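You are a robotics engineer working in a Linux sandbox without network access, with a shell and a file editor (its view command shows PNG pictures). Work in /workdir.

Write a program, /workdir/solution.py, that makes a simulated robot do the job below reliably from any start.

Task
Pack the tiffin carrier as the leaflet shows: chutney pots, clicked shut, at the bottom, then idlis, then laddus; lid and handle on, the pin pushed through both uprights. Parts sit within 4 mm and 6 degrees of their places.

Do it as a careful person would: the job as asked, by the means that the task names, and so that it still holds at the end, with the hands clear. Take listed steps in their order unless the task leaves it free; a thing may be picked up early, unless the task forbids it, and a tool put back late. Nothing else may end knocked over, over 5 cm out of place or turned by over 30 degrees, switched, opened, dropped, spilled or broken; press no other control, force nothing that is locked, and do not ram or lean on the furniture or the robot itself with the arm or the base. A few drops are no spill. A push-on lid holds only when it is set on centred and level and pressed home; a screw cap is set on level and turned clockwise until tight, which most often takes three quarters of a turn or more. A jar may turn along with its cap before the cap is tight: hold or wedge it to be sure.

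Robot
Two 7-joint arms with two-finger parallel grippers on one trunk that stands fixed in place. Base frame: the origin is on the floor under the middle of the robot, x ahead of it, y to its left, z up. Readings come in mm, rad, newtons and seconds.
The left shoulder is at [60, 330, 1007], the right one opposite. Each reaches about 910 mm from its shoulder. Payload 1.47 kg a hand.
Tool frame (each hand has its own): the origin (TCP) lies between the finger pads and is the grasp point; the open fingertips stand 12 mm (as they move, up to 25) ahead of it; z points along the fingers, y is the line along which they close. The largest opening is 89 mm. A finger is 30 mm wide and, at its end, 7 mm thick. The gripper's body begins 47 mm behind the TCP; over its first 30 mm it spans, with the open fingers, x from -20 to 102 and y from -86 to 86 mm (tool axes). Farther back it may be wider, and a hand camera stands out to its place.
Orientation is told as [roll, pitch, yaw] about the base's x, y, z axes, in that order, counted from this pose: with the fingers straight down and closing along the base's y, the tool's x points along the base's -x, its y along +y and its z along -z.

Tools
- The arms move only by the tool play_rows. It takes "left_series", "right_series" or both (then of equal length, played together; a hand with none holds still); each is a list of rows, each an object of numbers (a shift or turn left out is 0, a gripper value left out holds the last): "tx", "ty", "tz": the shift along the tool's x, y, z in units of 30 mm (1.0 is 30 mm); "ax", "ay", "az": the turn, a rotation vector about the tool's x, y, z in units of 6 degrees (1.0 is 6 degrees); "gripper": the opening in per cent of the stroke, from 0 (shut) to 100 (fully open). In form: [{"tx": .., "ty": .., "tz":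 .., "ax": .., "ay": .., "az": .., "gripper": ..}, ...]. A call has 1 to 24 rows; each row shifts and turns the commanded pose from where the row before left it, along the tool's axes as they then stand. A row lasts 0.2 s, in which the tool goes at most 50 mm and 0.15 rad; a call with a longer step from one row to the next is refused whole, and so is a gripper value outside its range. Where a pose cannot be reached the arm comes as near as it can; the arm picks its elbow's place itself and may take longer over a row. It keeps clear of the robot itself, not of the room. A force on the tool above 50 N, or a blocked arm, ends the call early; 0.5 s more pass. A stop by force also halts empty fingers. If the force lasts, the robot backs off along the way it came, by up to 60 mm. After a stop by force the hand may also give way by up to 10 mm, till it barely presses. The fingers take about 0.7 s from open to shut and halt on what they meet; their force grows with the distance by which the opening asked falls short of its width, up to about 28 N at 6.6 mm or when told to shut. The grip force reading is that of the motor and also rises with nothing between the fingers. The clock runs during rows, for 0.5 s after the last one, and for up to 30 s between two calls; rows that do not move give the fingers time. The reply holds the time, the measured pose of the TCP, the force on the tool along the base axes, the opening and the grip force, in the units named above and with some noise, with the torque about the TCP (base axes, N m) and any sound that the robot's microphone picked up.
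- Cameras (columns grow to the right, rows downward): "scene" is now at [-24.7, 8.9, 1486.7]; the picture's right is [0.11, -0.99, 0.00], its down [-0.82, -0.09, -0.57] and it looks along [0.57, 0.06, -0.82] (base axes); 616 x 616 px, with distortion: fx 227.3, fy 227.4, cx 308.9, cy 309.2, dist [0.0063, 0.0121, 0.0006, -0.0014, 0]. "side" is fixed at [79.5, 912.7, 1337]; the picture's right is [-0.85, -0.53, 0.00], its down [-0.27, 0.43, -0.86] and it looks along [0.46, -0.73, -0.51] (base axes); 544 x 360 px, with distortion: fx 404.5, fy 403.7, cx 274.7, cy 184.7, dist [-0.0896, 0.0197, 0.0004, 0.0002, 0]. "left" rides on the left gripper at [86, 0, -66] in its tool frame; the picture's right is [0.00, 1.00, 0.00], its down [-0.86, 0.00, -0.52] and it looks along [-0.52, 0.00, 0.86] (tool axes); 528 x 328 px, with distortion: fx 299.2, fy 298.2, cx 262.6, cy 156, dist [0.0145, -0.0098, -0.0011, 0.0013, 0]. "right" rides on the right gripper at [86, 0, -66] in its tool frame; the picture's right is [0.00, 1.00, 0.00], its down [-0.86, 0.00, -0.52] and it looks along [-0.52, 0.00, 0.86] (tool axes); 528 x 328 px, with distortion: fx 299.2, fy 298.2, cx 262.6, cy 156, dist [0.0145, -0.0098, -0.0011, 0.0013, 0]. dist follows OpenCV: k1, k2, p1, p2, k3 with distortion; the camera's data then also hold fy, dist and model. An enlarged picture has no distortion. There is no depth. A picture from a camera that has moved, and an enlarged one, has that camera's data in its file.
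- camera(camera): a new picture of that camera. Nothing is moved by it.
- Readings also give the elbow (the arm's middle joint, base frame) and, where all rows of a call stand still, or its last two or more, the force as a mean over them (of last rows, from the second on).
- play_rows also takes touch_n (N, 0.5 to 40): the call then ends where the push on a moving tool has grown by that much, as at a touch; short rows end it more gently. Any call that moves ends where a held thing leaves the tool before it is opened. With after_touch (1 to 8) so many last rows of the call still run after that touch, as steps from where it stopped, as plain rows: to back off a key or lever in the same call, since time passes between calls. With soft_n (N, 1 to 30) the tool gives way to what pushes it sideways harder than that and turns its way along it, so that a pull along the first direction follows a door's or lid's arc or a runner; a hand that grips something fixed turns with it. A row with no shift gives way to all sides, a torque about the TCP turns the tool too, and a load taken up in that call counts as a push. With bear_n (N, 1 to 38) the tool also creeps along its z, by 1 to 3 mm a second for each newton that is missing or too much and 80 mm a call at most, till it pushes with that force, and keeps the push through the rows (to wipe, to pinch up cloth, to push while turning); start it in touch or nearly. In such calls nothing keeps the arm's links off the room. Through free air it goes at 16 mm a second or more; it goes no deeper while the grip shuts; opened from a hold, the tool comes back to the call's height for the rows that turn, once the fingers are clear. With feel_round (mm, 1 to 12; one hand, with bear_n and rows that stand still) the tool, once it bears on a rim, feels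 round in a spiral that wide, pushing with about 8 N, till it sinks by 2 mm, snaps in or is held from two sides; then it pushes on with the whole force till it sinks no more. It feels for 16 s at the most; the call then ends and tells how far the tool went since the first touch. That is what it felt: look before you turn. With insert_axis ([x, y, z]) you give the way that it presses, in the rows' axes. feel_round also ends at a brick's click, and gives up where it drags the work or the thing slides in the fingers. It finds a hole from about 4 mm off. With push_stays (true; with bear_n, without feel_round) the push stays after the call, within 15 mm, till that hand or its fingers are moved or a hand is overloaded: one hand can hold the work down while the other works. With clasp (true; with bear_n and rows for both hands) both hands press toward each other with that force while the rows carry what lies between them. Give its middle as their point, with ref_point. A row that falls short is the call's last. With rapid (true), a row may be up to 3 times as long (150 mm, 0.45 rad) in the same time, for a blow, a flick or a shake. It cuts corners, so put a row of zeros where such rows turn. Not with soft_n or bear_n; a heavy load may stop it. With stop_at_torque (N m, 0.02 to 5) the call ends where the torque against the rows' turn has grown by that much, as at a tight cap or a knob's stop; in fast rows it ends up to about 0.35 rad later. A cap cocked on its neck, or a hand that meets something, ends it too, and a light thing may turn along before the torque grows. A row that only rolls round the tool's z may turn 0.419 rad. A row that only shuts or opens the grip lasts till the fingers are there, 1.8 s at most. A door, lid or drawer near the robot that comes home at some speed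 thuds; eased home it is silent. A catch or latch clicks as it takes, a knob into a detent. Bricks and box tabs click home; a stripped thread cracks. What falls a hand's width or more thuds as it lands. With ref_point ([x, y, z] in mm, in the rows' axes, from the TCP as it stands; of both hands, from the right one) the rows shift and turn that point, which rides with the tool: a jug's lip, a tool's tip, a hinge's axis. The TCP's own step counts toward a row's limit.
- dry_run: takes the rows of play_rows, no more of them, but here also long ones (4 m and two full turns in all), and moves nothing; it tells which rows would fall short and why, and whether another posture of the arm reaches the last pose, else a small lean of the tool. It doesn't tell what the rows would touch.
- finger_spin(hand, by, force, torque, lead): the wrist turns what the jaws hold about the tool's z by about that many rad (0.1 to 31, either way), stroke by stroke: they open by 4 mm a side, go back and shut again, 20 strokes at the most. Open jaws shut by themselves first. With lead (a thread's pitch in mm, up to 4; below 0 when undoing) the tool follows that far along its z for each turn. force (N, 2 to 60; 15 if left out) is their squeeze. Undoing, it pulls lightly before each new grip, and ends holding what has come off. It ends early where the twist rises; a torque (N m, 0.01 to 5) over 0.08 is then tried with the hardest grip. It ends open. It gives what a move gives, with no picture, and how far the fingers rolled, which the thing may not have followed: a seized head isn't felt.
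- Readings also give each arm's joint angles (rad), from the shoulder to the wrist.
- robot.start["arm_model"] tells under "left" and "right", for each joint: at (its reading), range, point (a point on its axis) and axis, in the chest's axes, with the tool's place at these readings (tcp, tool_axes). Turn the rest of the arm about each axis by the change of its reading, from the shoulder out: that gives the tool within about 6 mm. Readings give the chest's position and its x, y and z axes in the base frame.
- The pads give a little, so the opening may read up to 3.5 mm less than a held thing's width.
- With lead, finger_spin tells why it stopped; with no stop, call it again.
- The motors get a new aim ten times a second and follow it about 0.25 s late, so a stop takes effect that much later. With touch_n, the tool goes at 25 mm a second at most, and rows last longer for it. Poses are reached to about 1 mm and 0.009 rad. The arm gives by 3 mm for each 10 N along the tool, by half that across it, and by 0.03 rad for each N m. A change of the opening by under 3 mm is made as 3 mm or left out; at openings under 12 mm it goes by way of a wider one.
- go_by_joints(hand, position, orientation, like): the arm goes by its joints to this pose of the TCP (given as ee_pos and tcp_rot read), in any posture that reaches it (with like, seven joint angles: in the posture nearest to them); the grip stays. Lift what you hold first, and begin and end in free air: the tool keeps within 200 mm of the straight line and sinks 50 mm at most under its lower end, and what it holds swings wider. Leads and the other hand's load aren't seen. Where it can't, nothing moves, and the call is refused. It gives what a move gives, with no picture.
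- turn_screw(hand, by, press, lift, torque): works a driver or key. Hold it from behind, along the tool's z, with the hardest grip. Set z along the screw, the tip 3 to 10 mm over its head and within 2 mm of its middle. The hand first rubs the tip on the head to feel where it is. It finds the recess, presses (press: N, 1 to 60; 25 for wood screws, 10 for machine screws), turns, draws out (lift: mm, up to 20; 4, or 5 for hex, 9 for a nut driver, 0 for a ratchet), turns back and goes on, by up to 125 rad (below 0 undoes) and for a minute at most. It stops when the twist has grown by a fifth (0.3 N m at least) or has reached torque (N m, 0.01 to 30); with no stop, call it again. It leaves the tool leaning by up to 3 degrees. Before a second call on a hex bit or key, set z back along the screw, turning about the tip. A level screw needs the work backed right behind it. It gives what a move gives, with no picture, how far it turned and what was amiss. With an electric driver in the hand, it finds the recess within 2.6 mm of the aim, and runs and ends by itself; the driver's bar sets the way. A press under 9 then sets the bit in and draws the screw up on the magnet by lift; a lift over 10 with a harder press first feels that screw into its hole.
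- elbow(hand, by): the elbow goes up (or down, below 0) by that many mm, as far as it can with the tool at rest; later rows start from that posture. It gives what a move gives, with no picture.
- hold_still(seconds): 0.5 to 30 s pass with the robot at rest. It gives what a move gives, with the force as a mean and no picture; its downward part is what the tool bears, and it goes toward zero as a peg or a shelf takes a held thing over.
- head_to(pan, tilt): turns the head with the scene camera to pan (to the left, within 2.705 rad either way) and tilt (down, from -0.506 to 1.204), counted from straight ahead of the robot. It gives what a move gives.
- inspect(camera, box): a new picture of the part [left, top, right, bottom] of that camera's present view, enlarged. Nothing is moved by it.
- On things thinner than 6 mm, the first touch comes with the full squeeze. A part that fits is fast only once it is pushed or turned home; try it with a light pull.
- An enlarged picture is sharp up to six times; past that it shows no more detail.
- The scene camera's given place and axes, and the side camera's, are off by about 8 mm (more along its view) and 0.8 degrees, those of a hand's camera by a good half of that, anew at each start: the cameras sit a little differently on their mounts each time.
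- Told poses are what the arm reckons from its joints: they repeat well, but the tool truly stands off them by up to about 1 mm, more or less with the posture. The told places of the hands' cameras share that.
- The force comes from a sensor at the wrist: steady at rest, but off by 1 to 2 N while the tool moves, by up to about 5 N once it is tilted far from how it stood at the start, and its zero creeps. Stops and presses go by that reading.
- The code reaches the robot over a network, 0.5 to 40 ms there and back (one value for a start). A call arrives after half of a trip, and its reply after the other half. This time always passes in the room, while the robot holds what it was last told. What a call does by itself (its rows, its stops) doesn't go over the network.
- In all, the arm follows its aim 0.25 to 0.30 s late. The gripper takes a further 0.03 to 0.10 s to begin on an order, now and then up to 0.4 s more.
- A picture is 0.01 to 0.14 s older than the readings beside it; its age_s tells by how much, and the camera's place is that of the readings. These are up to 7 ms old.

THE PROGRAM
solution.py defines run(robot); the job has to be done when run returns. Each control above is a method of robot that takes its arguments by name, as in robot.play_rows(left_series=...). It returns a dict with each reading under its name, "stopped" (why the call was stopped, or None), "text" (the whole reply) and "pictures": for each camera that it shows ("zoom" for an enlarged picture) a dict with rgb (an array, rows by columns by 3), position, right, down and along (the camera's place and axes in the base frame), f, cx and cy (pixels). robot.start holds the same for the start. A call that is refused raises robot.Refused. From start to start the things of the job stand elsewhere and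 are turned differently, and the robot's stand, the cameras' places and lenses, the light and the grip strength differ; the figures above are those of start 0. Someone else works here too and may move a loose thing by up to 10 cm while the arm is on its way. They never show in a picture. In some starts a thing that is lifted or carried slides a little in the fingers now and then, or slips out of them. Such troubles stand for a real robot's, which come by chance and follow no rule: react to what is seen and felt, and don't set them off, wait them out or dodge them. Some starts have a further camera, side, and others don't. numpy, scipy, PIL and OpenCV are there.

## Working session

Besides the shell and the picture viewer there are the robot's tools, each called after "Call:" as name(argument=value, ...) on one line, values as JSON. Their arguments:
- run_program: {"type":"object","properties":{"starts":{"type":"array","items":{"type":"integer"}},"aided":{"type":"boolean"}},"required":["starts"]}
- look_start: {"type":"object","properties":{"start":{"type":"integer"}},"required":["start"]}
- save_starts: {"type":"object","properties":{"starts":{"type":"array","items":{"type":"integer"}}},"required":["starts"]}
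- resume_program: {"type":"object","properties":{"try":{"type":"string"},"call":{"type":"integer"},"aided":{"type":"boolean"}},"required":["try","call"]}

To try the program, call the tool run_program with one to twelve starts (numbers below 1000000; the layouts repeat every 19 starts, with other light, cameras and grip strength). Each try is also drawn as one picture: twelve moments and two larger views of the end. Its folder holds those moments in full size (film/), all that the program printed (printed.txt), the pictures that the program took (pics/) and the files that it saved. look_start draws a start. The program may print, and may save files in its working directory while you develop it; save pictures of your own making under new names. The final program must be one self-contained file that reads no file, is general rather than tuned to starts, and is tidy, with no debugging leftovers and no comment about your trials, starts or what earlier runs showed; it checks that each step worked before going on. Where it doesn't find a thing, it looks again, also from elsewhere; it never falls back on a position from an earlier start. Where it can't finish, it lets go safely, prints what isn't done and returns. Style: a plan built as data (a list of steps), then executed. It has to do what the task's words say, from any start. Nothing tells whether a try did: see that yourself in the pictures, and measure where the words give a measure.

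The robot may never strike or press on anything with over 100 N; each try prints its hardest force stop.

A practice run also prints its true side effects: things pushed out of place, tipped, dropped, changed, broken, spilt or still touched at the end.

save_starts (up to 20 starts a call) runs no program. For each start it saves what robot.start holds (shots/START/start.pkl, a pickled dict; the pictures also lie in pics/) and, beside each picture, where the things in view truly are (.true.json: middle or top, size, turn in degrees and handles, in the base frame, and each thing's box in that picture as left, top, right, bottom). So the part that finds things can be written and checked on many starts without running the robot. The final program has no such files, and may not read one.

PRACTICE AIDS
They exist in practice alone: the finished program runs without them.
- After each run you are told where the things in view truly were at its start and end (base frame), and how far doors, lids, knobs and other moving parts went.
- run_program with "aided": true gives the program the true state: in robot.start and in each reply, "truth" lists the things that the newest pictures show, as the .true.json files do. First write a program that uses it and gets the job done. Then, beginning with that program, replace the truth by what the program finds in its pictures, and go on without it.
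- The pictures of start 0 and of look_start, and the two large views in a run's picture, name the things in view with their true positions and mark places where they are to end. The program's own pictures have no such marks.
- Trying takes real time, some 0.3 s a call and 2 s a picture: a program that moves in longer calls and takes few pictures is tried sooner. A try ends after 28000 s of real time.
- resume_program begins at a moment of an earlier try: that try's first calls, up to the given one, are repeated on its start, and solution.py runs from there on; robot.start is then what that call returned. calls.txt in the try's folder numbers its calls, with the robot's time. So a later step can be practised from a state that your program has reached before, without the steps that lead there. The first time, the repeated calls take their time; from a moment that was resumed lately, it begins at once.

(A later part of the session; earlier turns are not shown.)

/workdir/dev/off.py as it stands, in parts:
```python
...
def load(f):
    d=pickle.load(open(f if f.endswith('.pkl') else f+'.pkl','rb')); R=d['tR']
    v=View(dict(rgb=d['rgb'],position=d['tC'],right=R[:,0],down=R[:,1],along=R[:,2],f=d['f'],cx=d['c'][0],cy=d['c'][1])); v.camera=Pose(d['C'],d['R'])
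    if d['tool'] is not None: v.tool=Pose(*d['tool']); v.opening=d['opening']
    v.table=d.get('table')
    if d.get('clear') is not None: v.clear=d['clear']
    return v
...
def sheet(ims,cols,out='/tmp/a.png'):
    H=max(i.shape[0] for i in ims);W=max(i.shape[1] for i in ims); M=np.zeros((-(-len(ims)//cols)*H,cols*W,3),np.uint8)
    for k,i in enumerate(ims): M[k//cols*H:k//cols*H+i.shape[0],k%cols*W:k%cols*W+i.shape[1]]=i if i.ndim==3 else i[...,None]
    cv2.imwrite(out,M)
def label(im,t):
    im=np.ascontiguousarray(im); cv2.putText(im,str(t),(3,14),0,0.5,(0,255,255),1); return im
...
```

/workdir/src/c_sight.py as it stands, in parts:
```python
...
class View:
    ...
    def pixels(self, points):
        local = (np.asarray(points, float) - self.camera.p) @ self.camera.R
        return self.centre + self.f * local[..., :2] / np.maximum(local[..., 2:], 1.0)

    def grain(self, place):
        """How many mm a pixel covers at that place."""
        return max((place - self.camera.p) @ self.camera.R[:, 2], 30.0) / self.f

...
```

View /tmp/a.png

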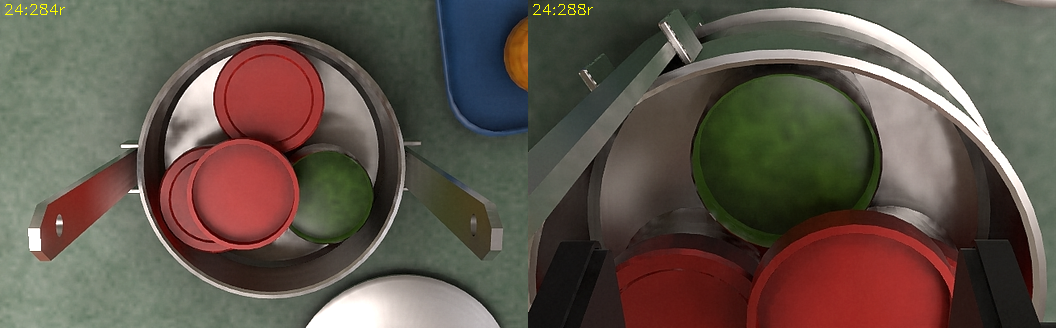

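```bash
cd /workdir; cat dev/off.py; cat dev/vw.py; cat src/b_shapes.py
```

```text
import sys,pickle,glob,json; sys.path.insert(0,'/workdir')
exec(''.join(open(f).read() for f in sorted(glob.glob('/workdir/src/*.py')))+open('/workdir/dev/dbg.py').read())
def load(f):
    d=pickle.load(open(f if f.endswith('.pkl') else f+'.pkl','rb')); R=d['tR']
    v=View(dict(rgb=d['rgb'],position=d['tC'],right=R[:,0],down=R[:,1],along=R[:,2],f=d['f'],cx=d['c'][0],cy=d['c'][1])); v.camera=Pose(d['C'],d['R'])
    if d['tool'] is not None: v.tool=Pose(*d['tool']); v.opening=d['opening']
    v.table=d.get('table')
    if d.get('clear') is not None: v.clear=d['clear']
    return v
def startview(i,c):
    p=pickle.load(open(f'/workdir/shots/{i}/start.pkl','rb'))['pictures'][c]
    K=np.array([[p['f'],0,p['cx']],[0,p['fy'],p['cy']],[0,0,1]]); K2=K.copy(); K2[1,1]=p['f']
    return View(dict(p,rgb=cv2.undistort(p['rgb'],K,p['dist'],None,K2)))
def draw(v,lines,k=2,gain=1.0,col=(0,255,255)):
    im=cv2.resize(np.clip(v.rgb[:,:,::-1]*gain,0,255).astype(np.uint8),None,fx=k,fy=k,interpolation=cv2.INTER_CUBIC)
    for P in lines:
        for q in (v.pixels(np.atleast_2d(P))+.5)*k-.5:
            if abs(q).max()<1e4: cv2.circle(im,tuple(int(a) for a in (q*16).round()),10,col,-1,cv2.LINE_AA,4)
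    return im
def sheet(ims,cols,out='/tmp/a.png'):
    H=max(i.shape[0] for i in ims);W=max(i.shape[1] for i in ims); M=np.zeros((-(-len(ims)//cols)*H,cols*W,3),np.uint8)
    for k,i in enumerate(ims): M[k//cols*H:k//cols*H+i.shape[0],k%cols*W:k%cols*W+i.shape[1]]=i if i.ndim==3 else i[...,None]
    cv2.imwrite(out,M)
def label(im,t):
    im=np.ascontiguousarray(im); cv2.putText(im,str(t),(3,14),0,0.5,(0,255,255),1); return im
def gradn(v,P,Tn,sig=0.8):
    if not hasattr(v,'_g'):
        L=cv2.GaussianBlur(np.log(v.rgb+10),(0,0),sig); v._g=(cv2.Sobel(L,-1,1,0)/8,cv2.Sobel(L,-1,0,1)/8)
    a=v.pixels(P); t=v.pixels(P+Tn)-a; t/=np.linalg.norm(t,axis=-1,keepdims=True); a=a.astype(np.float32)
    gx,gy=(cv2.remap(g,a[...,0],a[...,1],cv2.INTER_LINEAR) for g in v._g)
    return np.sqrt(((gx*t[...,1:]-gy*t[...,:1])**2).mean(-1))
def rzmap(vs,c,rs,zs):
    th=np.radians(np.arange(0,360,3)); out=np.zeros((len(zs),len(rs)))
    for i,z in enumerate(zs):
        P=np.stack([c[0]+np.outer(rs,np.cos(th)),c[1]+np.outer(rs,np.sin(th)),np.full((len(rs),len(th)),z)],-1); T=np.stack([-np.sin(th),np.cos(th),0*th],-1)*.1
        out[i]=sum(np.tanh(gradn(v,P,T)/.05).mean(1) for v in vs)/len(vs)
    return out
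def plane(v,O,ax,ay,w,h,k,gain=1.5,step=5):
    O,ax,ay=map(np.array,(O,ax,ay)); U,V=np.meshgrid(np.arange(w[0],w[1],1/k),np.arange(h[0],h[1],1/k))
    uv=v.pixels(O+U[...,None]*ax+V[...,None]*ay).astype(np.float32)
    im=np.clip(cv2.remap(v.rgb,uv[...,0],uv[...,1],cv2.INTER_CUBIC)[:,:,::-1]*gain,0,255).astype(np.uint8).copy()
    for a in range(int(np.ceil(w[0]/step))*step,int(w[1]),step):
        x=int((a-w[0])*k); cv2.putText(im,str(a),(x-8,im.shape[0]-3),0,.35,(0,255,255))
        for b in range(int(np.ceil(h[0]/step))*step,int(h[1]),step): cv2.circle(im,(x,int((b-h[0])*k)),1,(0,255,255),-1)
    for b in range(int(np.ceil(h[0]/step))*step,int(h[1]),step): cv2.putText(im,str(b),(0,int((b-h[0])*k)+4),0,.35,(0,255,255))
    return im

def show(v,items,k=1,gain=1.0):
    return draw(v,[p(o(p.inverse()(v.camera.p))[::2,:3]) for o,p in items],k,gain)
SETS=sorted(glob.glob('/workdir/runs/013_*'))+['/workdir/runs/012_start22']
import os
NAMES={'frame':'frame','tin':'tin','pot':'pot','idli':'idli','laddu':'laddu','lid':'lid','handle':'handle','pin':'pin'}
def truths(things):
    out=[]
    for t in things:
        k=[n for n in NAMES if n in t['name'].split()]
        if not k: continue
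        k=k[0]; c=np.array([*t['centre'][:2],t['foot_top_z'][0]],float); y=t['yaw']
        if k=='pin': y=y-90; c[2]=t['centre'][2]
        out.append((k,standing(c,y)))
    return out
def calview(d,name,side,cal):
    v=load(f'{d}/{name}'); p,R,z,col=cal[d,side]; v.camera=v.told*Pose(p,R); v.table=col; return v
def hide_fingers(v):
    v.hide([v.tool(block(*b,100)) for b in finger_boxes(v.opening)])
exec(open('/workdir/dev/off.py').read())
# vw.py cols scale run:n run:n ...   (n with trailing r = raw)
ims=[]; run=None
for a in sys.argv[3:]:
    if ':' in a: run,a=a.split(':')
    raw=a.endswith('r'); f=f'/workdir/runs/{run}/v/{int(a.rstrip("r")):03d}.pkl'; v=load(f); d=pickle.load(open(f,'rb'))
    g=min(2.5,200/np.percentile(v.rgb,97)); k=float(sys.argv[2])
    im=draw(v,[] if raw else [P[::2] for P in d['fits'].values()],k,g)
    if not raw:
        m=cv2.resize(v.clear,im.shape[1::-1],interpolation=0); im[cv2.morphologyEx(m,cv2.MORPH_GRADIENT,np.ones((2,2)))>0]=(255,0,255)
    ims.append(label(im,run[-2:]+':'+a))
sheet(ims,int(sys.argv[1])); print(ims[0].shape)
# ---------------------------------------------------------------- the parts

TIN_OUTER, TIN_INNER, TIN_HEIGHT, TIN_FLOOR, TIN_PITCH = 58.5, 55.7, 48.0, 4.0, 44.0
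FRAME_DISC, FRAME_FLOOR, FRAME_HEIGHT = 60.0, 4.0, 180.0
UPRIGHT, UPRIGHT_THICKNESS, HOLE_HEIGHT = 62.0, 3.0, 162.5
POT_RADIUS, POT_HEIGHT, CAP_RADIUS, CAP_HEIGHT = 22.0, 30.0, 24.85, 9.0
LID_RADIUS, KNOB_RADIUS, LID_HEIGHT = 58.7, 24.0, 19.0
BAR_HEIGHT, BAR_RADIUS = 50.0, 9.2
PIN_KNOB, PIN_TIP = 12.0, 162.0                # along the pin from the middle of its knob
LADDU_RADIUS, LADDU_HEIGHT = 19.0, 35.0
TRAY, TRAY_FLOOR, WALL_HEIGHT = np.array([121.0, 76.0, 12.0]), 4.0, 420.0
LEAFLET = np.array([150.0, 211.0, 260.0])      # how far it leans back, half its width, its height


def stroke(*corners, weight=1.0, spacing=1.5):
    """Outline samples along straight lines; each row is a point, a direction and a weight."""
    corners = np.array(corners, float)
    lines = np.diff(corners, axis=0)
    lengths = np.linalg.norm(lines, axis=1)
    counts = np.maximum(np.round(lengths / spacing), 1).astype(int)
    line = np.repeat(np.arange(len(lines)), counts)
    share = (np.arange(len(line)) - (np.cumsum(counts) - counts)[line] + 0.5) / counts[line]
    return np.column_stack([corners[line] + share[:, None] * lines[line], unit(lines)[line], weight * (lengths / counts)[line]])


def circle(radius, z, spacing=2.0):
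    angles = np.linspace(0, 2 * np.pi, max(12, int(2 * np.pi * radius / spacing)), endpoint=False)
    return np.column_stack([radius * np.cos(angles), radius * np.sin(angles), np.full_like(angles, z)])


def ring(radius, z, weight=1.0):
    points = circle(radius, z)
    return np.column_stack([points, np.cross(UP, points) / radius, np.full(len(points), 2.0 * weight)])


def facing(samples, eye, sign=1):
    """The samples on that side of a round thing which faces the eye (or, with sign -1, faces away)."""
    flat = samples[:, :2]
    return samples[sign * np.sum(flat * (eye[:2] - flat), 1) > 0]


def beside_drum(samples, eye, radius, top):
    """The samples that an upright drum about the origin does not hide."""
    points = samples[:, :3]
    way = (eye - points)[:, :2] * np.clip((top - points[:, 2:]) / np.maximum(eye[2] - points[:, 2:], 1e-3), 0, 1)
    along = np.clip(-np.sum(points[:, :2] * way, 1) / (np.sum(way ** 2, 1) + 1e-9), 0, 1)
    return samples[(np.linalg.norm(points[:, :2] + along[:, None] * way, axis=1) > radius) | (points[:, 2] > top)]


def through_mouth(samples, eye, radius, top):
    """The samples that are seen through the round mouth of a vessel."""
    points = samples[:, :3]
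    crossing = points + (eye - points) * (top - points[:, 2:]) / (eye[2] - points[:, 2:])
    return samples[np.linalg.norm(crossing[:, :2], axis=1) < radius]


def contour(cloud, eye, weight=1.0):
    """The silhouette of a convex solid."""
    ahead = unit(cloud.mean(0) - eye)
    right = unit(np.cross(ahead, np.eye(3)[np.abs(ahead).argmin()]))
    rays = cloud - eye
    flat = 1e3 * np.column_stack([rays @ right, rays @ np.cross(ahead, right)]) / (rays @ ahead)[:, None]
    order = cv2.convexHull(flat.astype(np.float32), returnPoints=False).ravel()
    return stroke(*cloud[np.append(order, order[0])], weight=weight)


def slab(corners, thickness, eye, weight=1.0):
    """The visible edges of a convex plate; thickness is the vector from one face to the other."""
    front, thickness = np.array(corners, float), np.array(thickness, float)
    edges = np.roll(front, -1, 0) - front
    outward = np.cross(edges, thickness)
    outward *= np.sign(np.sum(outward * (front - front.mean(0)), 1))[:, None]
    side_seen = np.sum(outward * (eye - front), 1) > 0
    rows = []
    for face, normal in ((front, -thickness), (front + thickness, thickness)):
        face_seen = normal @ (eye - face[0]) > 0
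        rows += [stroke(a, a + edge, weight=weight) for a, edge, seen in zip(face, edges, side_seen) if seen or face_seen]
    return np.vstack(rows + [stroke(a, a + thickness, weight=weight)
                             for a, seen in zip(front, side_seen | np.roll(side_seen, 1)) if seen])


def drum(radius, bottom, top, spacing=4.0):
    """Points on the wall of an upright drum."""
    return np.vstack([circle(radius, z, spacing) for z in np.linspace(bottom, top, int((top - bottom) / spacing) + 2)])


def roller(radius, first, last, z=0.0):
    """Points on the wall of a drum that lies along x."""
    return drum(radius, first, last, 2.5)[:, ::-1] + z * UP


def block(low, high, spacing=4.0):
    """Points that fill a box."""
    axes = [np.linspace(a, b, int(abs(b - a) / spacing) + 2) for a, b in zip(low, high)]
    return np.stack(np.meshgrid(*axes), -1).reshape(-1, 3)


def bun(radius, height, fullness):
    """Points on a round piece of food."""
    levels = [circle(1.0, np.sin(a), 0.17) * [np.cos(a) ** fullness, np.cos(a) ** fullness, 1]
              for a in np.linspace(-1.5, 1.5, 19)]
    return np.vstack(levels) * [radius, radius, height / 2] + height / 2 * UP


def lathe(*profile):
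    """Points on a round thing whose profile runs through these radii and heights."""
    corners = np.array(profile, float)
    between = np.vstack([corners, (corners[1:] + corners[:-1]) / 2])
    return np.vstack([circle(radius, z, 3.0) for radius, z in between])


def rounded_rectangle(half_x, half_y, radius, z):
    angles = np.radians(np.arange(7.5, 360, 15))
    arcs = np.column_stack([np.cos(angles), np.sin(angles)])
    flat = np.sign(arcs) * [half_x - radius, half_y - radius] + radius * arcs
    return np.column_stack([flat, np.full(len(flat), z)])


def rim_outline(eye):
    return np.vstack([ring(TIN_OUTER - 0.3, TIN_HEIGHT), facing(ring(TIN_INNER - 0.2, TIN_HEIGHT, 0.7), eye),
                      facing(ring(TIN_INNER - 0.2, TIN_HEIGHT - 0.9, 0.7), eye, -1)])


def lug_outline(eye):
    plates = [slab([[sx * 58.5, y, 24], [sx * 67, y, 24], [sx * 67, y, 40], [sx * 58.5, y, 40]], [0, 1.6, 0], eye)
              for sx in (-1, 1) for y in (-11.0, 9.4)]
    samples = beside_drum(np.vstack(plates), eye, TIN_OUTER, TIN_HEIGHT)
    return samples[(samples[:, 2] > 39.9) | (np.abs(samples[:, 0]) > 66.9)]


def tin_outline(eye):
    floor = through_mouth(np.vstack([ring(53.0, 3.6, 0.5), ring(TIN_INNER, 6.0, 0.5)]), eye, TIN_INNER, TIN_HEIGHT)
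    return np.vstack([rim_outline(eye), floor, facing(ring(57.0, 6.2, 0.7), eye), lug_outline(eye)])


def upright_outline(eye, above=FRAME_FLOOR, crest=2.0):
    """The frame's two uprights, from that height up; crest is the weight of their flat tops."""
    profile = [(-8, above), (8, above), (8, 173), (3, FRAME_HEIGHT), (-3, FRAME_HEIGHT), (-8, 173)]
    samples = np.vstack([slab([[x - UPRIGHT_THICKNESS / 2, y, z] for y, z in profile], [UPRIGHT_THICKNESS, 0, 0], eye)
                         for x in (-UPRIGHT, UPRIGHT)])
    samples[:, 6] *= np.select([samples[:, 2] > FRAME_HEIGHT - 0.1, samples[:, 2] > 172.0], [crest, 2.0], 0.35)
    return samples[samples[:, 2] > above + 0.1]


def disc_outline(_eye):
    return ring(FRAME_DISC, FRAME_FLOOR)


def frame_outline(eye):
    return np.vstack([disc_outline(eye), upright_outline(eye)])


def pot_outline(eye):
    wall = contour(SOLIDS["pot"][0], eye)
    wall[wall[:, 2] < POT_HEIGHT - 0.1, 6] *= 0.5
    chutney = through_mouth(ring(20.3, 24.7, 0.7), eye, POT_RADIUS - 1.0, POT_HEIGHT)
    return np.vstack([wall, facing(ring(POT_RADIUS - 1.0, POT_HEIGHT), eye), chutney])


def cap_outline(eye):
    return np.vstack([contour(SOLIDS["cap"][0], eye), facing(ring(CAP_RADIUS, CAP_HEIGHT - 1.0, 0.3), eye),
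                      ring(20.0, CAP_HEIGHT, 0.4)])


def lid_outline(eye):
    edge = beside_drum(ring(LID_RADIUS, 6.0), eye, KNOB_RADIUS, LID_HEIGHT)
    return np.vstack([edge, ring(KNOB_RADIUS - 1.1, LID_HEIGHT), facing(ring(KNOB_RADIUS, 10.0, 0.5), eye)])


def plate_outline(_eye):
    """The top of the handle's plate with its two slots."""
    def oblong(x0, x1, y, weight):
        return stroke(*[[x, side * y, 3.0] for x, side in ((x0, -1), (x1, -1), (x1, 1), (x0, 1), (x0, -1))], weight=weight)

    return np.vstack([oblong(-69, 69, 15, 1.0), oblong(59.4, 64.6, 9, 1.5), oblong(-64.6, -59.4, 9, 1.5)])


def handle_outline(eye):
    return np.vstack([plate_outline(eye), contour(SOLIDS["handle"][1], eye)])


def shaft_outline(eye):
    samples = contour(SOLIDS["pin"][1], eye)
    return samples[samples[:, 0] > PIN_KNOB + 4]


def pin_outline(eye):
    return np.vstack([contour(SOLIDS["pin"][0], eye, 2.0), shaft_outline(eye)])


def tray_outline(_eye):
    corners = rounded_rectangle(*TRAY[:2], 18.0, TRAY[2])
    return stroke(*corners, corners[0], spacing=3.0)


def leaflet_outline(_eye):
    back, side, top = LEAFLET
    return stroke([back / 3, -side, top / 3], [0, -side, 0], [0, side, 0], [back / 3, side, top / 3], spacing=4.0)


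def silhouette(kind):
    return lambda eye: contour(SOLIDS[kind][0], eye)


SOLIDS = {
    "frame": [drum(FRAME_DISC, 0, FRAME_FLOOR)]
    + [block([x - 1.5, -8, 0], [x + 1.5, 8, FRAME_HEIGHT]) for x in (-UPRIGHT, UPRIGHT)],
    "tin": [np.vstack([drum(TIN_OUTER, 0, TIN_HEIGHT), *(circle(TIN_INNER, z, 1.3) for z in np.arange(8, TIN_HEIGHT + 1, 4))])]
    + [block([x, -11, 24], [x + 8, 11, 40]) for x in (-67, 59)],
    "pot": [np.vstack([drum(POT_RADIUS, 24, POT_HEIGHT, 2.0), drum(POT_RADIUS, 3.5, 20), circle(18.5, 0)])],
    "cap": [drum(CAP_RADIUS, 0, CAP_HEIGHT - 1.0, 2.0)],
    "idli": [lathe((16.6, 0), (23.4, 6.5), (23.6, 14), (21.5, 17.7), (11.2, 22.9))],
    "laddu": [bun(LADDU_RADIUS, LADDU_HEIGHT, 0.76)],
    "lid": [np.vstack([drum(LID_RADIUS, 0, 6), circle(42, 9, 5)]), drum(KNOB_RADIUS, 10, LID_HEIGHT)],
    "handle": [block([-69, -15, 0], [69, 15, 3]), roller(BAR_RADIUS, -30, 30, BAR_HEIGHT)]
    + [block([x - 2, -12, 3], [x + 2, 12, BAR_HEIGHT]) for x in (-44, 44)],
    "pin": [roller(7.6, -PIN_KNOB, PIN_KNOB),
            np.vstack([roller(2.3, PIN_KNOB, PIN_TIP - 4), roller(0.6, PIN_TIP - 0.1, PIN_TIP)])],
    "tray": [tray_outline(None)[:, :3]],
    "wall": [block([-400, 0, 0], [400, 0, WALL_HEIGHT], 12.0)],
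    "leaflet": [block([0, -1, 0], [1, 1, 0], 0.04) @ [LEAFLET * [1, 0, 1], LEAFLET * [0, 1, 0], [0, 0, 0]]],
}
OUTLINES = {
    "frame": frame_outline, "tin": tin_outline, "pot": pot_outline, "cap": cap_outline,
    "idli": silhouette("idli"), "laddu": silhouette("laddu"), "lid": lid_outline, "handle": handle_outline,
    "pin": pin_outline, "tray": tray_outline, "leaflet": leaflet_outline,
}
TWO_PARTS = {"tin": (rim_outline, lug_outline), "frame": (disc_outline, upright_outline)}
FOOD = ("idli", "laddu")
SMALL = ("pot", "cap", *FOOD)
ROUND = (*SMALL, "lid")


def finger_boxes(opening):
    """The moving parts of the gripper in the tool frame, each as its lowest and highest corner."""
    half, tip = opening / 2, tip_ahead(opening)
    parts = [(15.5, half, half + 6.7, tip - 40, tip), (8, half, half + 14, tip - 40, tip - 7),
             (14, half - 4, half + 17, tip - 56, tip - 38), (10, half, half + 28, tip - 66, tip - 52),
             (6, half, half + 46, tip - 84, tip - 62)]
    return np.array([[[-x, min(side * y0, side * y1), z0], [x, max(side * y0, side * y1), z1]]
                     for x, y0, y1, z0, z1 in parts for side in (-1, 1)])


BODY_BOXES = np.array([                        # the rest of the hand: body, flange, camera, its stalk, cable box
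    [[-24, -52, -70], [29.5, 52, -49]], [[-27, -50, -90], [31, 50, -70]], [[-32, -48, -115], [33.5, 48, -90]],
    [[-38, -46, -290], [38, 46, -115]], [[72, -15, -104], [110, 15, -65]], [[33, -12, -130], [85, 12, -88]],
    [[-59, -16, -120], [-33, 16, -83]]])


def finger_outline(opening):
    """The silhouette of the two fingertips, as their own camera sees it."""
    half, tip = opening / 2, tip_ahead(opening)

    def plate(half_x, radius, end, y0, y1):
        flat = rounded_rectangle(half_x, 30.0, radius, 0.0)
        return np.vstack([np.column_stack([flat[:, 0], np.full(len(flat), y), flat[:, 1] + end - 30]) for y in (y0, y1)])

    def outline(eye):
        rows = []
        for side in (-1, 1):
            rubber = contour(plate(15.0, 3.0, tip - 1, side * half, side * (half + 1.5)), eye)
            metal = contour(plate(16.0, 4.0, tip, side * (half + 1.5), side * (half + 6.5)), eye)
            rows.append(rubber[(np.abs(rubber[:, 1]) < half + 0.1) & (rubber[:, 2] > tip - 25)])
            rows.append(metal[(np.abs(metal[:, 1]) > half + 1.6) & (metal[:, 2] > tip - 14)])
        return np.vstack(rows)

    return outline
```

```bash
cd /workdir; cat src/c_sight.py; sed -n 1,94p src/e_world.py
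```

```text
# ---------------------------------------------------------------- pictures

def sample(image, spots):
    """The image's values at these pixels, interpolated; 0 outside of it."""
    flat = np.asarray(spots, np.float32).reshape(-1, 2)
    rows = -(-len(flat) // 1024)
    padded = np.resize(flat, (rows, 1024, 2))
    values = cv2.remap(image, padded[..., 0], padded[..., 1], cv2.INTER_LINEAR)
    return values.reshape(rows * 1024, -1)[:len(flat)].reshape(spots.shape[:-1] + image.shape[2:])


def edge_tensor(rgb, sigma, by_hue):
    """Per pixel, how the colour changes along x, along both and along y, in units of the picture's grain."""
    smooth = cv2.GaussianBlur(np.log(rgb + 12.0), (0, 0), sigma)
    if by_hue:
        smooth = 3.0 * smooth - 2.7 * smooth.mean(-1, keepdims=True)
    dx, dy = cv2.Sobel(smooth, -1, 1, 0), cv2.Sobel(smooth, -1, 0, 1)
    tensor = np.dstack([(a * b).sum(-1) for a, b in ((dx, dx), (dx, dy), (dy, dy))])
    energy = (tensor[..., 0] + tensor[..., 2])[rgb.max(-1) > 0]
    return tensor / np.float32(max(np.median(energy), 0.004 / sigma ** 2))


def chroma(rgb):
    """Logarithms of red against green, of blue against green, and of green."""
    light = np.log(cv2.GaussianBlur(rgb, (0, 0), 1.0) + 4.0)
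    return np.dstack([light[..., 0] - light[..., 1], light[..., 2] - light[..., 1], light[..., 1]])


def table_colour(pictures):
    """The commonest greenish colour in these pictures: the table's, as their camera shows it."""
    colours = np.vstack([chroma(rgb)[::3, ::3].reshape(-1, 3) for rgb in pictures])
    colours = colours[(colours[:, 0] < -0.02) & (np.abs(colours[:, 1] + 0.2) < 0.3) & (colours[:, 2] > 3.3)]
    counts, *edges = np.histogram2d(colours[:, 0], colours[:, 1], 100, [[-0.8, 0.2]] * 2)
    peak = np.unravel_index(cv2.GaussianBlur(counts, (0, 0), 2.0).argmax(), counts.shape)
    middle = [edge[index] for edge, index in zip(edges, peak)]
    return np.median(colours[np.linalg.norm(colours[:, :2] - middle, axis=1) < 0.08], 0)


COLOURS = {                                    # tests on the chroma, counted from the table's
    "table": lambda r, b, g: (np.abs(r) < 0.095) & (np.abs(b) < 0.13) & (g > -1.2),
    "cap": lambda r, b, g: (r > 0.75) & (b > -0.2),
    "laddu": lambda r, b, g: (r > 0.36) & (b < -0.4),
    "pot": lambda r, b, g: (r < 0.07) & (b + r < -0.17) & (b < -0.1),
    "tray": lambda r, b, g: (b > 0.25) & (b - r > 0.25),
    "pale": lambda r, b, g: (np.abs(r - 0.24) < 0.15) & (np.abs(b - 0.1) < 0.2) & (g > -0.6),
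    "black": lambda r, b, g: ((np.abs(r - 0.2) < 0.15) & (np.abs(b - 0.14) < 0.18)) * np.clip(-2.0 * g, 0, 1),
}


class View:
    """An undistorted picture with its camera's pose (x right, y down, z along)."""

    def __init__(self, picture, mounting=None, table=None):
        u, _, v = np.linalg.svd(np.array([picture["right"], picture["down"], picture["along"]], float).T)
        self.told = Pose(picture["position"], u @ v)
        self.camera = self.told * mounting if mounting else self.told
        self.f, self.centre = picture["f"], np.array([picture["cx"], picture["cy"]])
        self.rgb = np.asarray(picture["rgb"], np.float32)
        self.table, self.tool, self.opening = table, None, None
        self.clear = np.zeros(self.rgb.shape[:2], np.uint8)
        self.clear[3:-3, 3:-3] = 1
        self.tensors, self.by_hue = {}, False  # by hue, shading counts for little

    def pixels(self, points):
        local = (np.asarray(points, float) - self.camera.p) @ self.camera.R
        return self.centre + self.f * local[..., :2] / np.maximum(local[..., 2:], 1.0)

    def grain(self, place):
        """How many mm a pixel covers at that place."""
        return max((place - self.camera.p) @ self.camera.R[:, 2], 30.0) / self.f

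    def on_plane(self, pixels, z):
        """Where the rays through these pixels meet the level plane at height z."""
        flat = (np.asarray(pixels, float) - self.centre) / self.f
        rays = np.concatenate([flat, np.ones_like(flat[..., :1])], -1) @ self.camera.R.T
        return self.camera.p + rays * (z - self.camera.p[2]) / rays[..., 2:]

    def from_above(self, chart, z, image=None):
        """The picture redrawn on a chart, true for what lies at height z; black where unseen."""
        image = self.rgb if image is None else image.astype(np.float32)
        fineness = chart.scale / self.grain(chart.place(np.array(chart.shape[::-1]) / 2, z))
        image = cv2.GaussianBlur(image, (0, 0), 0.4 * fineness) if fineness > 1.3 else image
        return sample(image, self.pixels(chart.grid(z)))

    def tints(self):
        """The chroma counted from the table's, and the brightness from that of the table nearby."""
        r, b, g = np.moveaxis(chroma(self.rgb) - self.table, -1, 0)
        bare = np.float32(COLOURS["table"](r, b, g))
        light, share = (cv2.blur(cv2.blur(layer, (91, 91)), (61, 61)) for layer in (g * bare, bare))
        return r, b, g - light / (share + 0.005)

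    def coloured(self, name):
        return np.float32(COLOURS[name](*self.tints)) * self.clear

    def hide(self, solids, margin=1.0):
        """Leaves out what these convex solids cover, and a margin round them."""
        for cloud in solids:
            hull = cv2.convexHull(np.clip(self.pixels(cloud), -5000, 5000).astype(np.int32))
            cv2.fillConvexPoly(self.clear, hull, 0)
            cv2.polylines(self.clear, [hull], True, 0, 1 + int(2 * margin / self.grain(cloud.mean(0))))

    def without(self, solids, margin=1.0):
        """A copy of the view in which these solids are left out."""
        twin = copy.copy(self)
        twin.clear = self.clear.copy()
        twin.hide(solids, margin)
        return twin

    def confine(self, cloud):
        """Leaves out all that lies round these points."""
        hull = cv2.convexHull(np.clip(self.pixels(cloud), -5000, 5000).astype(np.int32))
        self.clear &= cv2.fillConvexPoly(np.zeros_like(self.clear), hull, 1)

    def shows(self, points):
        return sample(self.clear, self.pixels(points)) > 0

    def contrast(self, spots, normals, sigma):
        """How strongly an edge runs through these pixels, across these directions."""
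        if (key := (sigma, self.by_hue)) not in self.tensors:
            self.tensors[key] = edge_tensor(self.rgb, *key)
        xx, xy, yy = np.moveaxis(sample(self.tensors[key], spots), -1, 0)
        across = np.maximum(xx * normals[..., 0] ** 2 + 2 * xy * normals.prod(-1) + yy * normals[..., 1] ** 2, 0)
        along = np.maximum(xx + yy - across, 0)
        return np.maximum(np.sqrt(across) - 0.8 * np.sqrt(along), 0)

    def trace(self, points, directions):
        """Pixels of outline samples, and the unit normals there."""
        spots = self.pixels(points)
        ahead = self.pixels(points + 0.05 * directions) - spots + 1e-9
        return spots, unit(ahead[..., ::-1] * [1, -1])


class Chart:
    """A grid over the table: columns run along x, rows along y."""

    def __init__(self, low, high, scale):
        self.low, self.scale = np.array(low[:2], float), scale
        self.shape = tuple(np.ceil((np.array(high[:2]) - self.low) / scale).astype(int)[::-1])

    @staticmethod
    def around(place, radius, scale):
        return Chart(np.array(place[:2]) - radius, np.array(place[:2]) + radius, scale)

    def place(self, cell, z):
        flat = self.low + self.scale * np.asarray(cell, float)
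        return np.concatenate([flat, np.full_like(flat[..., :1], z)], -1)

    def grid(self, z):
        return self.place(np.dstack(np.meshgrid(np.arange(self.shape[1]), np.arange(self.shape[0]))), z)


def disc_kernel(radius):
    size = 2 * int(round(radius)) + 1
    return cv2.getStructuringElement(cv2.MORPH_ELLIPSE, (size, size))


# ---------------------------------------------------------------- fitting outlines

ON_TABLE = (20, 20, 0, 0, 0, 10)               # how freely a fit may shift (mm) and turn (degrees)
UNTURNED = (20, 20, 0, 0, 0, 0)


def search(view, outline, poses, shifts=((0, 0, 0),), step=1.5):
    """Of these poses, each shifted in all these ways, the one at which an outline lies on the most edges."""
    sigma = min((1.0, 1.6, 2.5, 4.0, 6.5), key=lambda s: abs(s - 0.55 * step / view.grain(poses[0].p)))
    shifts, best = np.array(shifts, float), (-1.0, poses[0])
    for start in poses:
        samples = outline(start.inverse()(view.camera.p))
        samples = samples[::1 + len(samples) // 200]
        points = start(samples[:, :3])
        spots = view.pixels(points + shifts[:, None])
        normals = view.trace(points, samples[:, 3:6] @ start.R.T)[1]
        found = np.where(sample(view.clear, spots) > 0, np.tanh(view.contrast(spots, normals, sigma) / 3.0), 0.15)
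        scores = found @ samples[:, 6] / (samples[:, 6].sum() + 1e-6)
        if scores.max() > best[0]:
            best = (scores.max(), start.shifted(shifts[scores.argmax()]))
    return best[1]


def spun(pose, turn, step=2.0):
    """The pose turned about its own z, by up to that much either way."""
    return [Pose(pose.p, pose.R @ turned(yaw)) for yaw in step * np.arange(-(turn // step), turn // step + 1)]


def square(reach, step, axes=((1, 0, 0), (0, 1, 0))):
    """Shifts that cover a square, or as many dimensions as there are axes."""
    ticks = step * np.arange(-round(reach / step), round(reach / step) + 1)
    return np.array(list(itertools.product(ticks, repeat=len(axes)))) @ np.array(axes, float)


def nearest_edges(view, samples, pose, reach):
    """For each outline sample: its pixel, its normal, how far off the edge lies, and how clear that edge is."""
    spots, normals = view.trace(pose(samples[:, :3]), samples[:, 3:6] @ pose.R.T)
    offsets = np.arange(-np.ceil(reach) - 0.5, np.ceil(reach) + 0.6, 0.5)
    profile = view.contrast(spots[:, None] + offsets[:, None] * normals[:, None], normals[:, None], 1.0)
    before, here, after = profile[:, :-2], profile[:, 1:-1], profile[:, 2:]
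    peaks = np.where((here > before) & (here >= after), np.tanh(here / 3.0) ** 2, 0.0)
    pick = (np.arange(len(spots)), (peaks * (1 + 0.1 * np.log1p(here)) / (1 + (offsets[1:-1] / reach) ** 2 * 2)).argmax(1))
    fine = 0.25 * (before[pick] - after[pick]) / np.minimum(before[pick] - 2 * here[pick] + after[pick], -1e-6)
    return spots, normals, offsets[1:-1][pick[1]] + np.clip(fine, -0.25, 0.25), peaks[pick]


def fit(views, outline, pose, freedom, reach=2.5, leeway=0.6, pivot=None):
    """Draws an outline onto the nearest edges in these views. Freedom is told in the axes of the pivot, or the pose.

    Returns the pose, the share of the outline in view that lies on edges, and the share that is in view.
    """
    free, pivot = np.flatnonzero(freedom), pivot or pose
    from_pivot = pivot.inverse() * pose
    spread, values = np.array(freedom, float)[free], np.zeros(len(free))

    def moved(change):
        full = np.zeros(6)
        full[free] = change
        return pivot * Pose(full[:3], Rotation.from_rotvec(full[3:], degrees=True).as_matrix()) * from_pivot

    for span in (reach, reach, reach / 2, leeway, leeway, leeway):
        now, tally = moved(values), np.zeros(3)
        probes = [moved(values + 0.05 * axis) for axis in np.eye(len(free))]
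        normal_matrix, pull = np.diag(spread ** -2.0), -values / spread ** 2
        for view in views:
            samples = outline(now.inverse()(view.camera.p))
            tally[2] += samples[:, 6].sum()
            samples = samples[view.shows(now(samples[:, :3]))]
            if len(samples) == 0:
                continue
            grain = view.grain(now(samples[:, :3]).mean(0))
            width = max(span / grain, 1.0)
            spots, normals, offsets, clarity = nearest_edges(view, samples, now, 1.5 * width)
            slopes = np.column_stack([np.sum((view.pixels(p(samples[:, :3])) - spots) * normals, 1) / 0.05 for p in probes])
            weights = samples[:, 6] * clarity / (1 + (1.5 * offsets / width) ** 2) * grain ** 2 / 1.5
            normal_matrix += slopes.T @ (weights[:, None] * slopes)
            pull += slopes.T @ (weights * offsets)
            tally[:2] += [samples[:, 6] @ (clarity * (np.abs(offsets) <= max(width, 1.4))), samples[:, 6].sum()]
        values = values + np.linalg.solve(normal_matrix, pull)
    return moved(values), tally[0] / (tally[1] + 1e-6), tally[1] / (tally[2] + 1e-6)


# ---------------------------------------------------------------- calibration

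def speckle(view, chart, z):
    """The table's fine texture from above, and where it is seen."""
    seen = (view.from_above(chart, z, view.coloured("table")) > 0.5).astype(np.uint8)
    seen = cv2.erode(cv2.morphologyEx(seen, cv2.MORPH_CLOSE, disc_kernel(1)), disc_kernel(3)).astype(np.float32)
    light = np.log(view.from_above(chart, z).sum(-1) + 3.0) * seen

    def mean(sigma):
        return cv2.GaussianBlur(light, (0, 0), sigma) / (cv2.GaussianBlur(seen, (0, 0), sigma) + 1e-3)

    return np.clip(mean(0.9) - mean(4.0), -0.05, 0.05) * seen, seen


def same_spots(first, second, reach, half=22):
    """Pairs of chart cells at which two speckle images show the same patch."""
    pairs, edge = [], half + reach
    for row, column in itertools.product(*(range(edge, n - edge, 32) for n in first[0].shape)):
        patch = np.s_[row - half:row + half + 1, column - half:column + half + 1]
        if min(first[1][patch].mean(), second[1][patch].mean()) < 0.9:
            continue
        surround = second[0][row - edge:row + edge + 1, column - edge:column + edge + 1]
        match = cv2.matchTemplate(surround, first[0][patch], cv2.TM_CCOEFF_NORMED)
        _, best, _, (u, v) = cv2.minMaxLoc(match)
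        if best > 0.35 and 0 < min(u, v) and max(u, v) < 2 * reach:
            below = np.array([match[v, u - 1], match[v - 1, u]])
            above = np.array([match[v, u + 1], match[v + 1, u]])
            peak = np.array([u, v]) + 0.5 * (below - above) / (below - 2 * best + above)
            pairs.append([[column, row], peak - reach + [column, row]])
    return np.array(pairs, float).reshape(-1, 2, 2)


def mounting_by_fingers(view, first_time):
    """How a hand camera sits on its mount, shifted and rolled so that it shows its fingertips where they are."""
    outline, pose = finger_outline(view.opening), view.tool
    if first_time:
        pose = search(view, outline, [pose], square(15, 1.5, view.camera.R.T * [[1], [1], [2]]))
    pivot = Pose(pose([0, 0, tip_ahead(view.opening)]), view.camera.R)
    pose, support, _ = fit([view], outline, pose, (20, 20, 20, 0, 0, 1), 1.5, 0.3, pivot)
    if support < 0.5:
        raise Trouble("a hand camera does not show its fingers clearly")
    return view.told.inverse() * view.tool * pose.inverse() * view.camera


def align(pairs, target, apply, guess, spread, reach, radius=260.0):
    """Finds the values for which the pairs of views agree on the table round target.

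    apply(values) sets the views' cameras accordingly and returns the table's height.
    """
    def misfit(values):
        z = apply(values)
        gaps = [(a.on_plane(here, z) - b.on_plane(there, z))[:, :2].ravel() for a, b, here, there in links]
        return np.concatenate(gaps + [values / spread])

    chart, height, links = Chart.around(target, radius, 1.15), apply(guess), []
    textures = {view: speckle(view, chart, height) for view in set(itertools.chain(*pairs))}
    for a, b in pairs:
        spots = chart.place(same_spots(textures[a], textures[b], reach), height)
        if len(spots) > 3:
            links.append((a, b, a.pixels(spots[:, 0]), b.pixels(spots[:, 1])))
    if len(links) < 4:
        raise Trouble("too little of the table was seen to calibrate a camera")
    for scale in (6.0, 2.0, 0.7):
        guess = least_squares(misfit, guess, loss="cauchy", f_scale=scale).x
    if np.median(np.abs(misfit(guess))) > 2.0:
        raise Trouble("the views of the table do not agree")
    return guess


def calibrate_hand(views, fingers, target):
    """How a hand camera sits on its mount, and the table's height.

    The view of the fingers fixes the camera's place and roll; views of one spot from several sides fix where it looks.
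    """
    def apply(values):
        swing = Pose(tips, Rotation.from_rotvec([*values[:2] / 300.0, 0.0]).as_matrix()) * Pose(-tips)
        for view in [*views, fingers]:
            view.camera = view.told * swing * mounting
        return target[2] + values[2]

    tips, found = fingers.told.inverse()(fingers.tool([0, 0, tip_ahead(fingers.opening)])), np.zeros(3)
    for reach in (20, 7):
        mounting = mounting_by_fingers(fingers, first_time=reach > 7)
        found = align(list(itertools.combinations(views, 2)), target, apply, found * [0, 0, 1], 10.0, reach)
        height = apply(found)
    return fingers.told.inverse() * fingers.camera, height


def calibrate_head(tiles, views, target):
    """How the head camera sits on its mount, from what it shares with calibrated views."""
    def apply(values):
        for tile in tiles:
            tile.camera = tile.told * Pose(values[:3], Rotation.from_rotvec(values[3:] / 600.0).as_matrix())
        return target[2]

    found = np.zeros(6)
    for reach in (36, 7):
        found = align(list(itertools.product(tiles, views)), target, apply, found, 8.0, reach, 520.0)
    apply(found)
    return tiles[0].told.inverse() * tiles[0].camera
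# ---------------------------------------------------------------- the cameras and what they have seen

TABLE_HEIGHT = 740.0                           # a first guess; the calibration measures it
HEAD_TURN = {"pan": 0.1, "tilt": 0.95}
TABLE_STRIPS = [block([230, y0, TABLE_HEIGHT], [930, y1, TABLE_HEIGHT], 400) for y0, y1 in ((-660, -160), (-220, 300), (240, 760))]
CALIBRATION_LOOKS = ((380, 60, 0), (370, 60, 20), (370, 180, 20), (390, 180, 0), (370, 300, 20), (380, 300, 0))
MARGINS = {"frame": 2.0, "tin": 0.1, "leaflet": 8.0, "wall": 8.0}            # that the hand keeps from these things
INWARD = {"pot": 2.0, "cap": 3.0, "idli": 3.0}                   # off the tin's wall, while passing its rim


class Eyes:
    """Takes enlarged pictures, and knows how each camera sits and how it shows the table."""

    def __init__(self, robot):
        self.robot, self.lenses = robot, dict(robot.start["pictures"])
        self.mounting, self.tint, self.head = {}, {}, None

    def take(self, camera, box=None, **corrections):
        rows, columns = self.lenses[camera]["rgb"].shape[:2]
        box = [0, 0, columns, rows] if box is None else [int(round(side)) for side in box]
        picture = self.robot.inspect(camera=camera, box=box)["pictures"]["zoom"]
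        return View({**picture, **corrections}, self.mounting.get(camera), self.tint.get(camera))

    def box_round(self, camera, where, points):
        """The part of a camera's view that just holds the points, with the camera at that pose."""
        lens = self.lenses[camera]
        size = np.array(lens["rgb"].shape[1::-1], float)
        local = (where * self.mounting.get(camera, Pose([0, 0, 0]))).inverse()(points)
        spots = np.array([lens["cx"], lens["cy"]]) + lens["f"] * local[:, :2] / np.maximum(local[:, 2:], 1.0)
        low, high = np.clip(spots.min(0), 0, size), np.clip(spots.max(0), 0, size)
        half = size * np.clip(((high - low) / size).max(), 1 / 6, 1.0) / 2
        middle = np.clip((low + high) / 2, half, size - half)
        return [*(middle - half), *(middle + half)]

    def by_head(self, points):
        """The head camera's picture of the points."""
        if self.head is None:
            self.robot.head_to(**HEAD_TURN)
            self.robot.hold_still(seconds=1.0)
            self.head = self.take("scene").told
        return self.take("scene", self.box_round("scene", self.head, points))

    def by_hand(self, arm, points=None, box=None):
        """A hand camera's picture of the points, or of a box of its view, with the fingers left out."""
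        arm.rest()                             # a picture is a little older than the readings beside it
        part = box if points is None else self.box_round(arm.side, arm.pose * LENS, points)
        view = self.take(arm.side, part, position=arm.pose(LENS.p))
        view.tool, view.opening = view.told * LENS.inverse(), arm.width
        if box is None:
            view.hide([view.tool(block(*corners, 100)) for corners in finger_boxes(arm.width)], 0.5)
        return view

    def learn_tint(self, camera, views):
        self.tint[camera] = table_colour([view.rgb for view in views])
        for view in views:
            view.table = self.tint[camera]

    def calibrate(self, arm, target):
        """Calibrates an arm's camera over a spot of the table. Returns the views and the table's height."""
        views, fingers = [], None
        for distance, yaw, lean in CALIBRATION_LOOKS[::1 if arm.twist(arm.pose) < 0 else -1]:
            arm.roam(viewpoint(target, distance, yaw, lean), opening=60.0)
            views.append(self.by_hand(arm, box=[44, 0, 484, 273]))
            fingers = fingers or self.by_hand(arm, box=[114, 140, 414, 328])
        self.learn_tint(arm.side, views)
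        self.mounting[arm.side], height = calibrate_hand(views, fingers, target)
        return views, height


def surround(clouds, margin):
    """The points of these clouds, spread out by a margin."""
    return np.vstack([cloud + margin * heading(angle) for cloud in clouds for angle in range(0, 360, 60)])


def solids_of(things):
    return [solid for thing in things for solid in thing.solids]


class World:
    """The table and the things on it."""

    def __init__(self, top):
        self.top, self.things = top, []
        self.wall = Thing("wall", standing([600, top[:, 1].min() + 5.0, self.z]))

    @property
    def z(self):
        return self.top[0, 2]

    def loose(self, kind):
        return [thing for thing in self.things if thing.kind == kind and not thing.packed]

    def packed(self, *kinds):
        return [thing for thing in self.things if thing.packed and (not kinds or thing.kind in kinds)]
```

```bash
cd /workdir; cat > /tmp/f1.py <<'P'
exec(open('/workdir/dev/off.py').read())
cases={'053_start94':(115,[550,341,755]),'054_start115':(0,[609,360,762]),'054_start119':(0,[509,-301,752]),'052_start94':(0,None)}
ims=[]
for run,(n0,c) in cases.items():
    got=[]
    for f in sorted(glob.glob(f'/workdir/runs/{run}/v/*.pkl'))[::-1][:90]:
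        d=pickle.load(open(f,'rb')); T=d['truth']
        if not T: continue
        T=T['things'] if isinstance(T,dict) else T
        t=[t for t in T if t['tilt']>30 and 'pin' not in t['name']]
        if not t: continue
        c=np.array(t[0]['centre'],float); v=load(f)
        px=v.pixels(c)
        if not (20<px[0]<v.rgb.shape[1]-20 and 20<px[1]<v.rgb.shape[0]-20): continue
        got.append((v.grain(c),f,v,c,t[0]))
    got.sort(key=lambda g:g[0])
    hand=[g for g in got if g[2].tool is not None]; head=[g for g in got if g[2].tool is None]
    print(run,got[0][4],[(g[1][-7:-4],round(g[0],2)) for g in hand[:1]+hand[len(hand)//2:][:1]+hand[-1:]+head[:1]])
    for g,f,v,c,t in hand[:1]+hand[len(hand)//2:][:1]+hand[-1:]+head[:1]:
        r=(95 if 'handle' in t['name'] else 50)/g; px=v.pixels(c)
        U,V=np.meshgrid(np.linspace(-r,r,260),np.linspace(-r,r,260))
        im=cv2.remap(v.rgb,np.float32(px[0]+U),np.float32(px[1]+V),cv2.INTER_CUBIC)[:,:,::-1]
        ims.append(label(np.clip(im*min(2.5,200/np.percentile(v.rgb,97)),0,255).astype(np.uint8),run[-3:]+' '+f[-7:-4]))
sheet(ims,4)
P
python3 /tmp/f1.py
```

```text
053_start94 {'name': 'green chutney pot', 'centre': [550.0, 341.0, 755.0], 'size': [44.0, 44.0, 30.0], 'yaw': 33.0, 'tilt': 180, 'foot_top_z': [740.0, 770.0]} [('134', np.float64(0.94)), ('317', np.float64(1.23)), ('211', np.float64(1.33)), ('195', np.float64(1.05))]
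054_start115 {'name': 'green chutney pot', 'centre': [609.0, 360.0, 762.0], 'size': [44.0, 44.0, 30.0], 'yaw': -17.0, 'tilt': 90, 'foot_top_z': [734.0, 791.0]} [('371', np.float64(0.23)), ('332', np.float64(1.16)), ('197', np.float64(1.34)), ('225', np.float64(1.08))]
054_start119 {'name': 'tiffin handle', 'centre': [509.0, -301.0, 752.0], 'size': [138.0, 30.0, 59.0], 'yaw': -85.0, 'tilt': 97, 'foot_top_z': [733.0, 770.0]} [('791', np.float64(0.51)), ('817', np.float64(1.28)), ('711', np.float64(1.34)), ('589', np.float64(1.05))]
052_start94 {'name': 'tiffin handle', 'centre': [369.0, -281.0, 752.0], 'size': [138.0, 30.0, 59.0], 'yaw': 80.0, 'tilt': 97, 'foot_top_z': [733.0, 770.0]} [('801', np.float64(0.45)), ('729', np.float64(1.1)), ('691', np.float64(1.38)), ('673', np.float64(0.95))]
```

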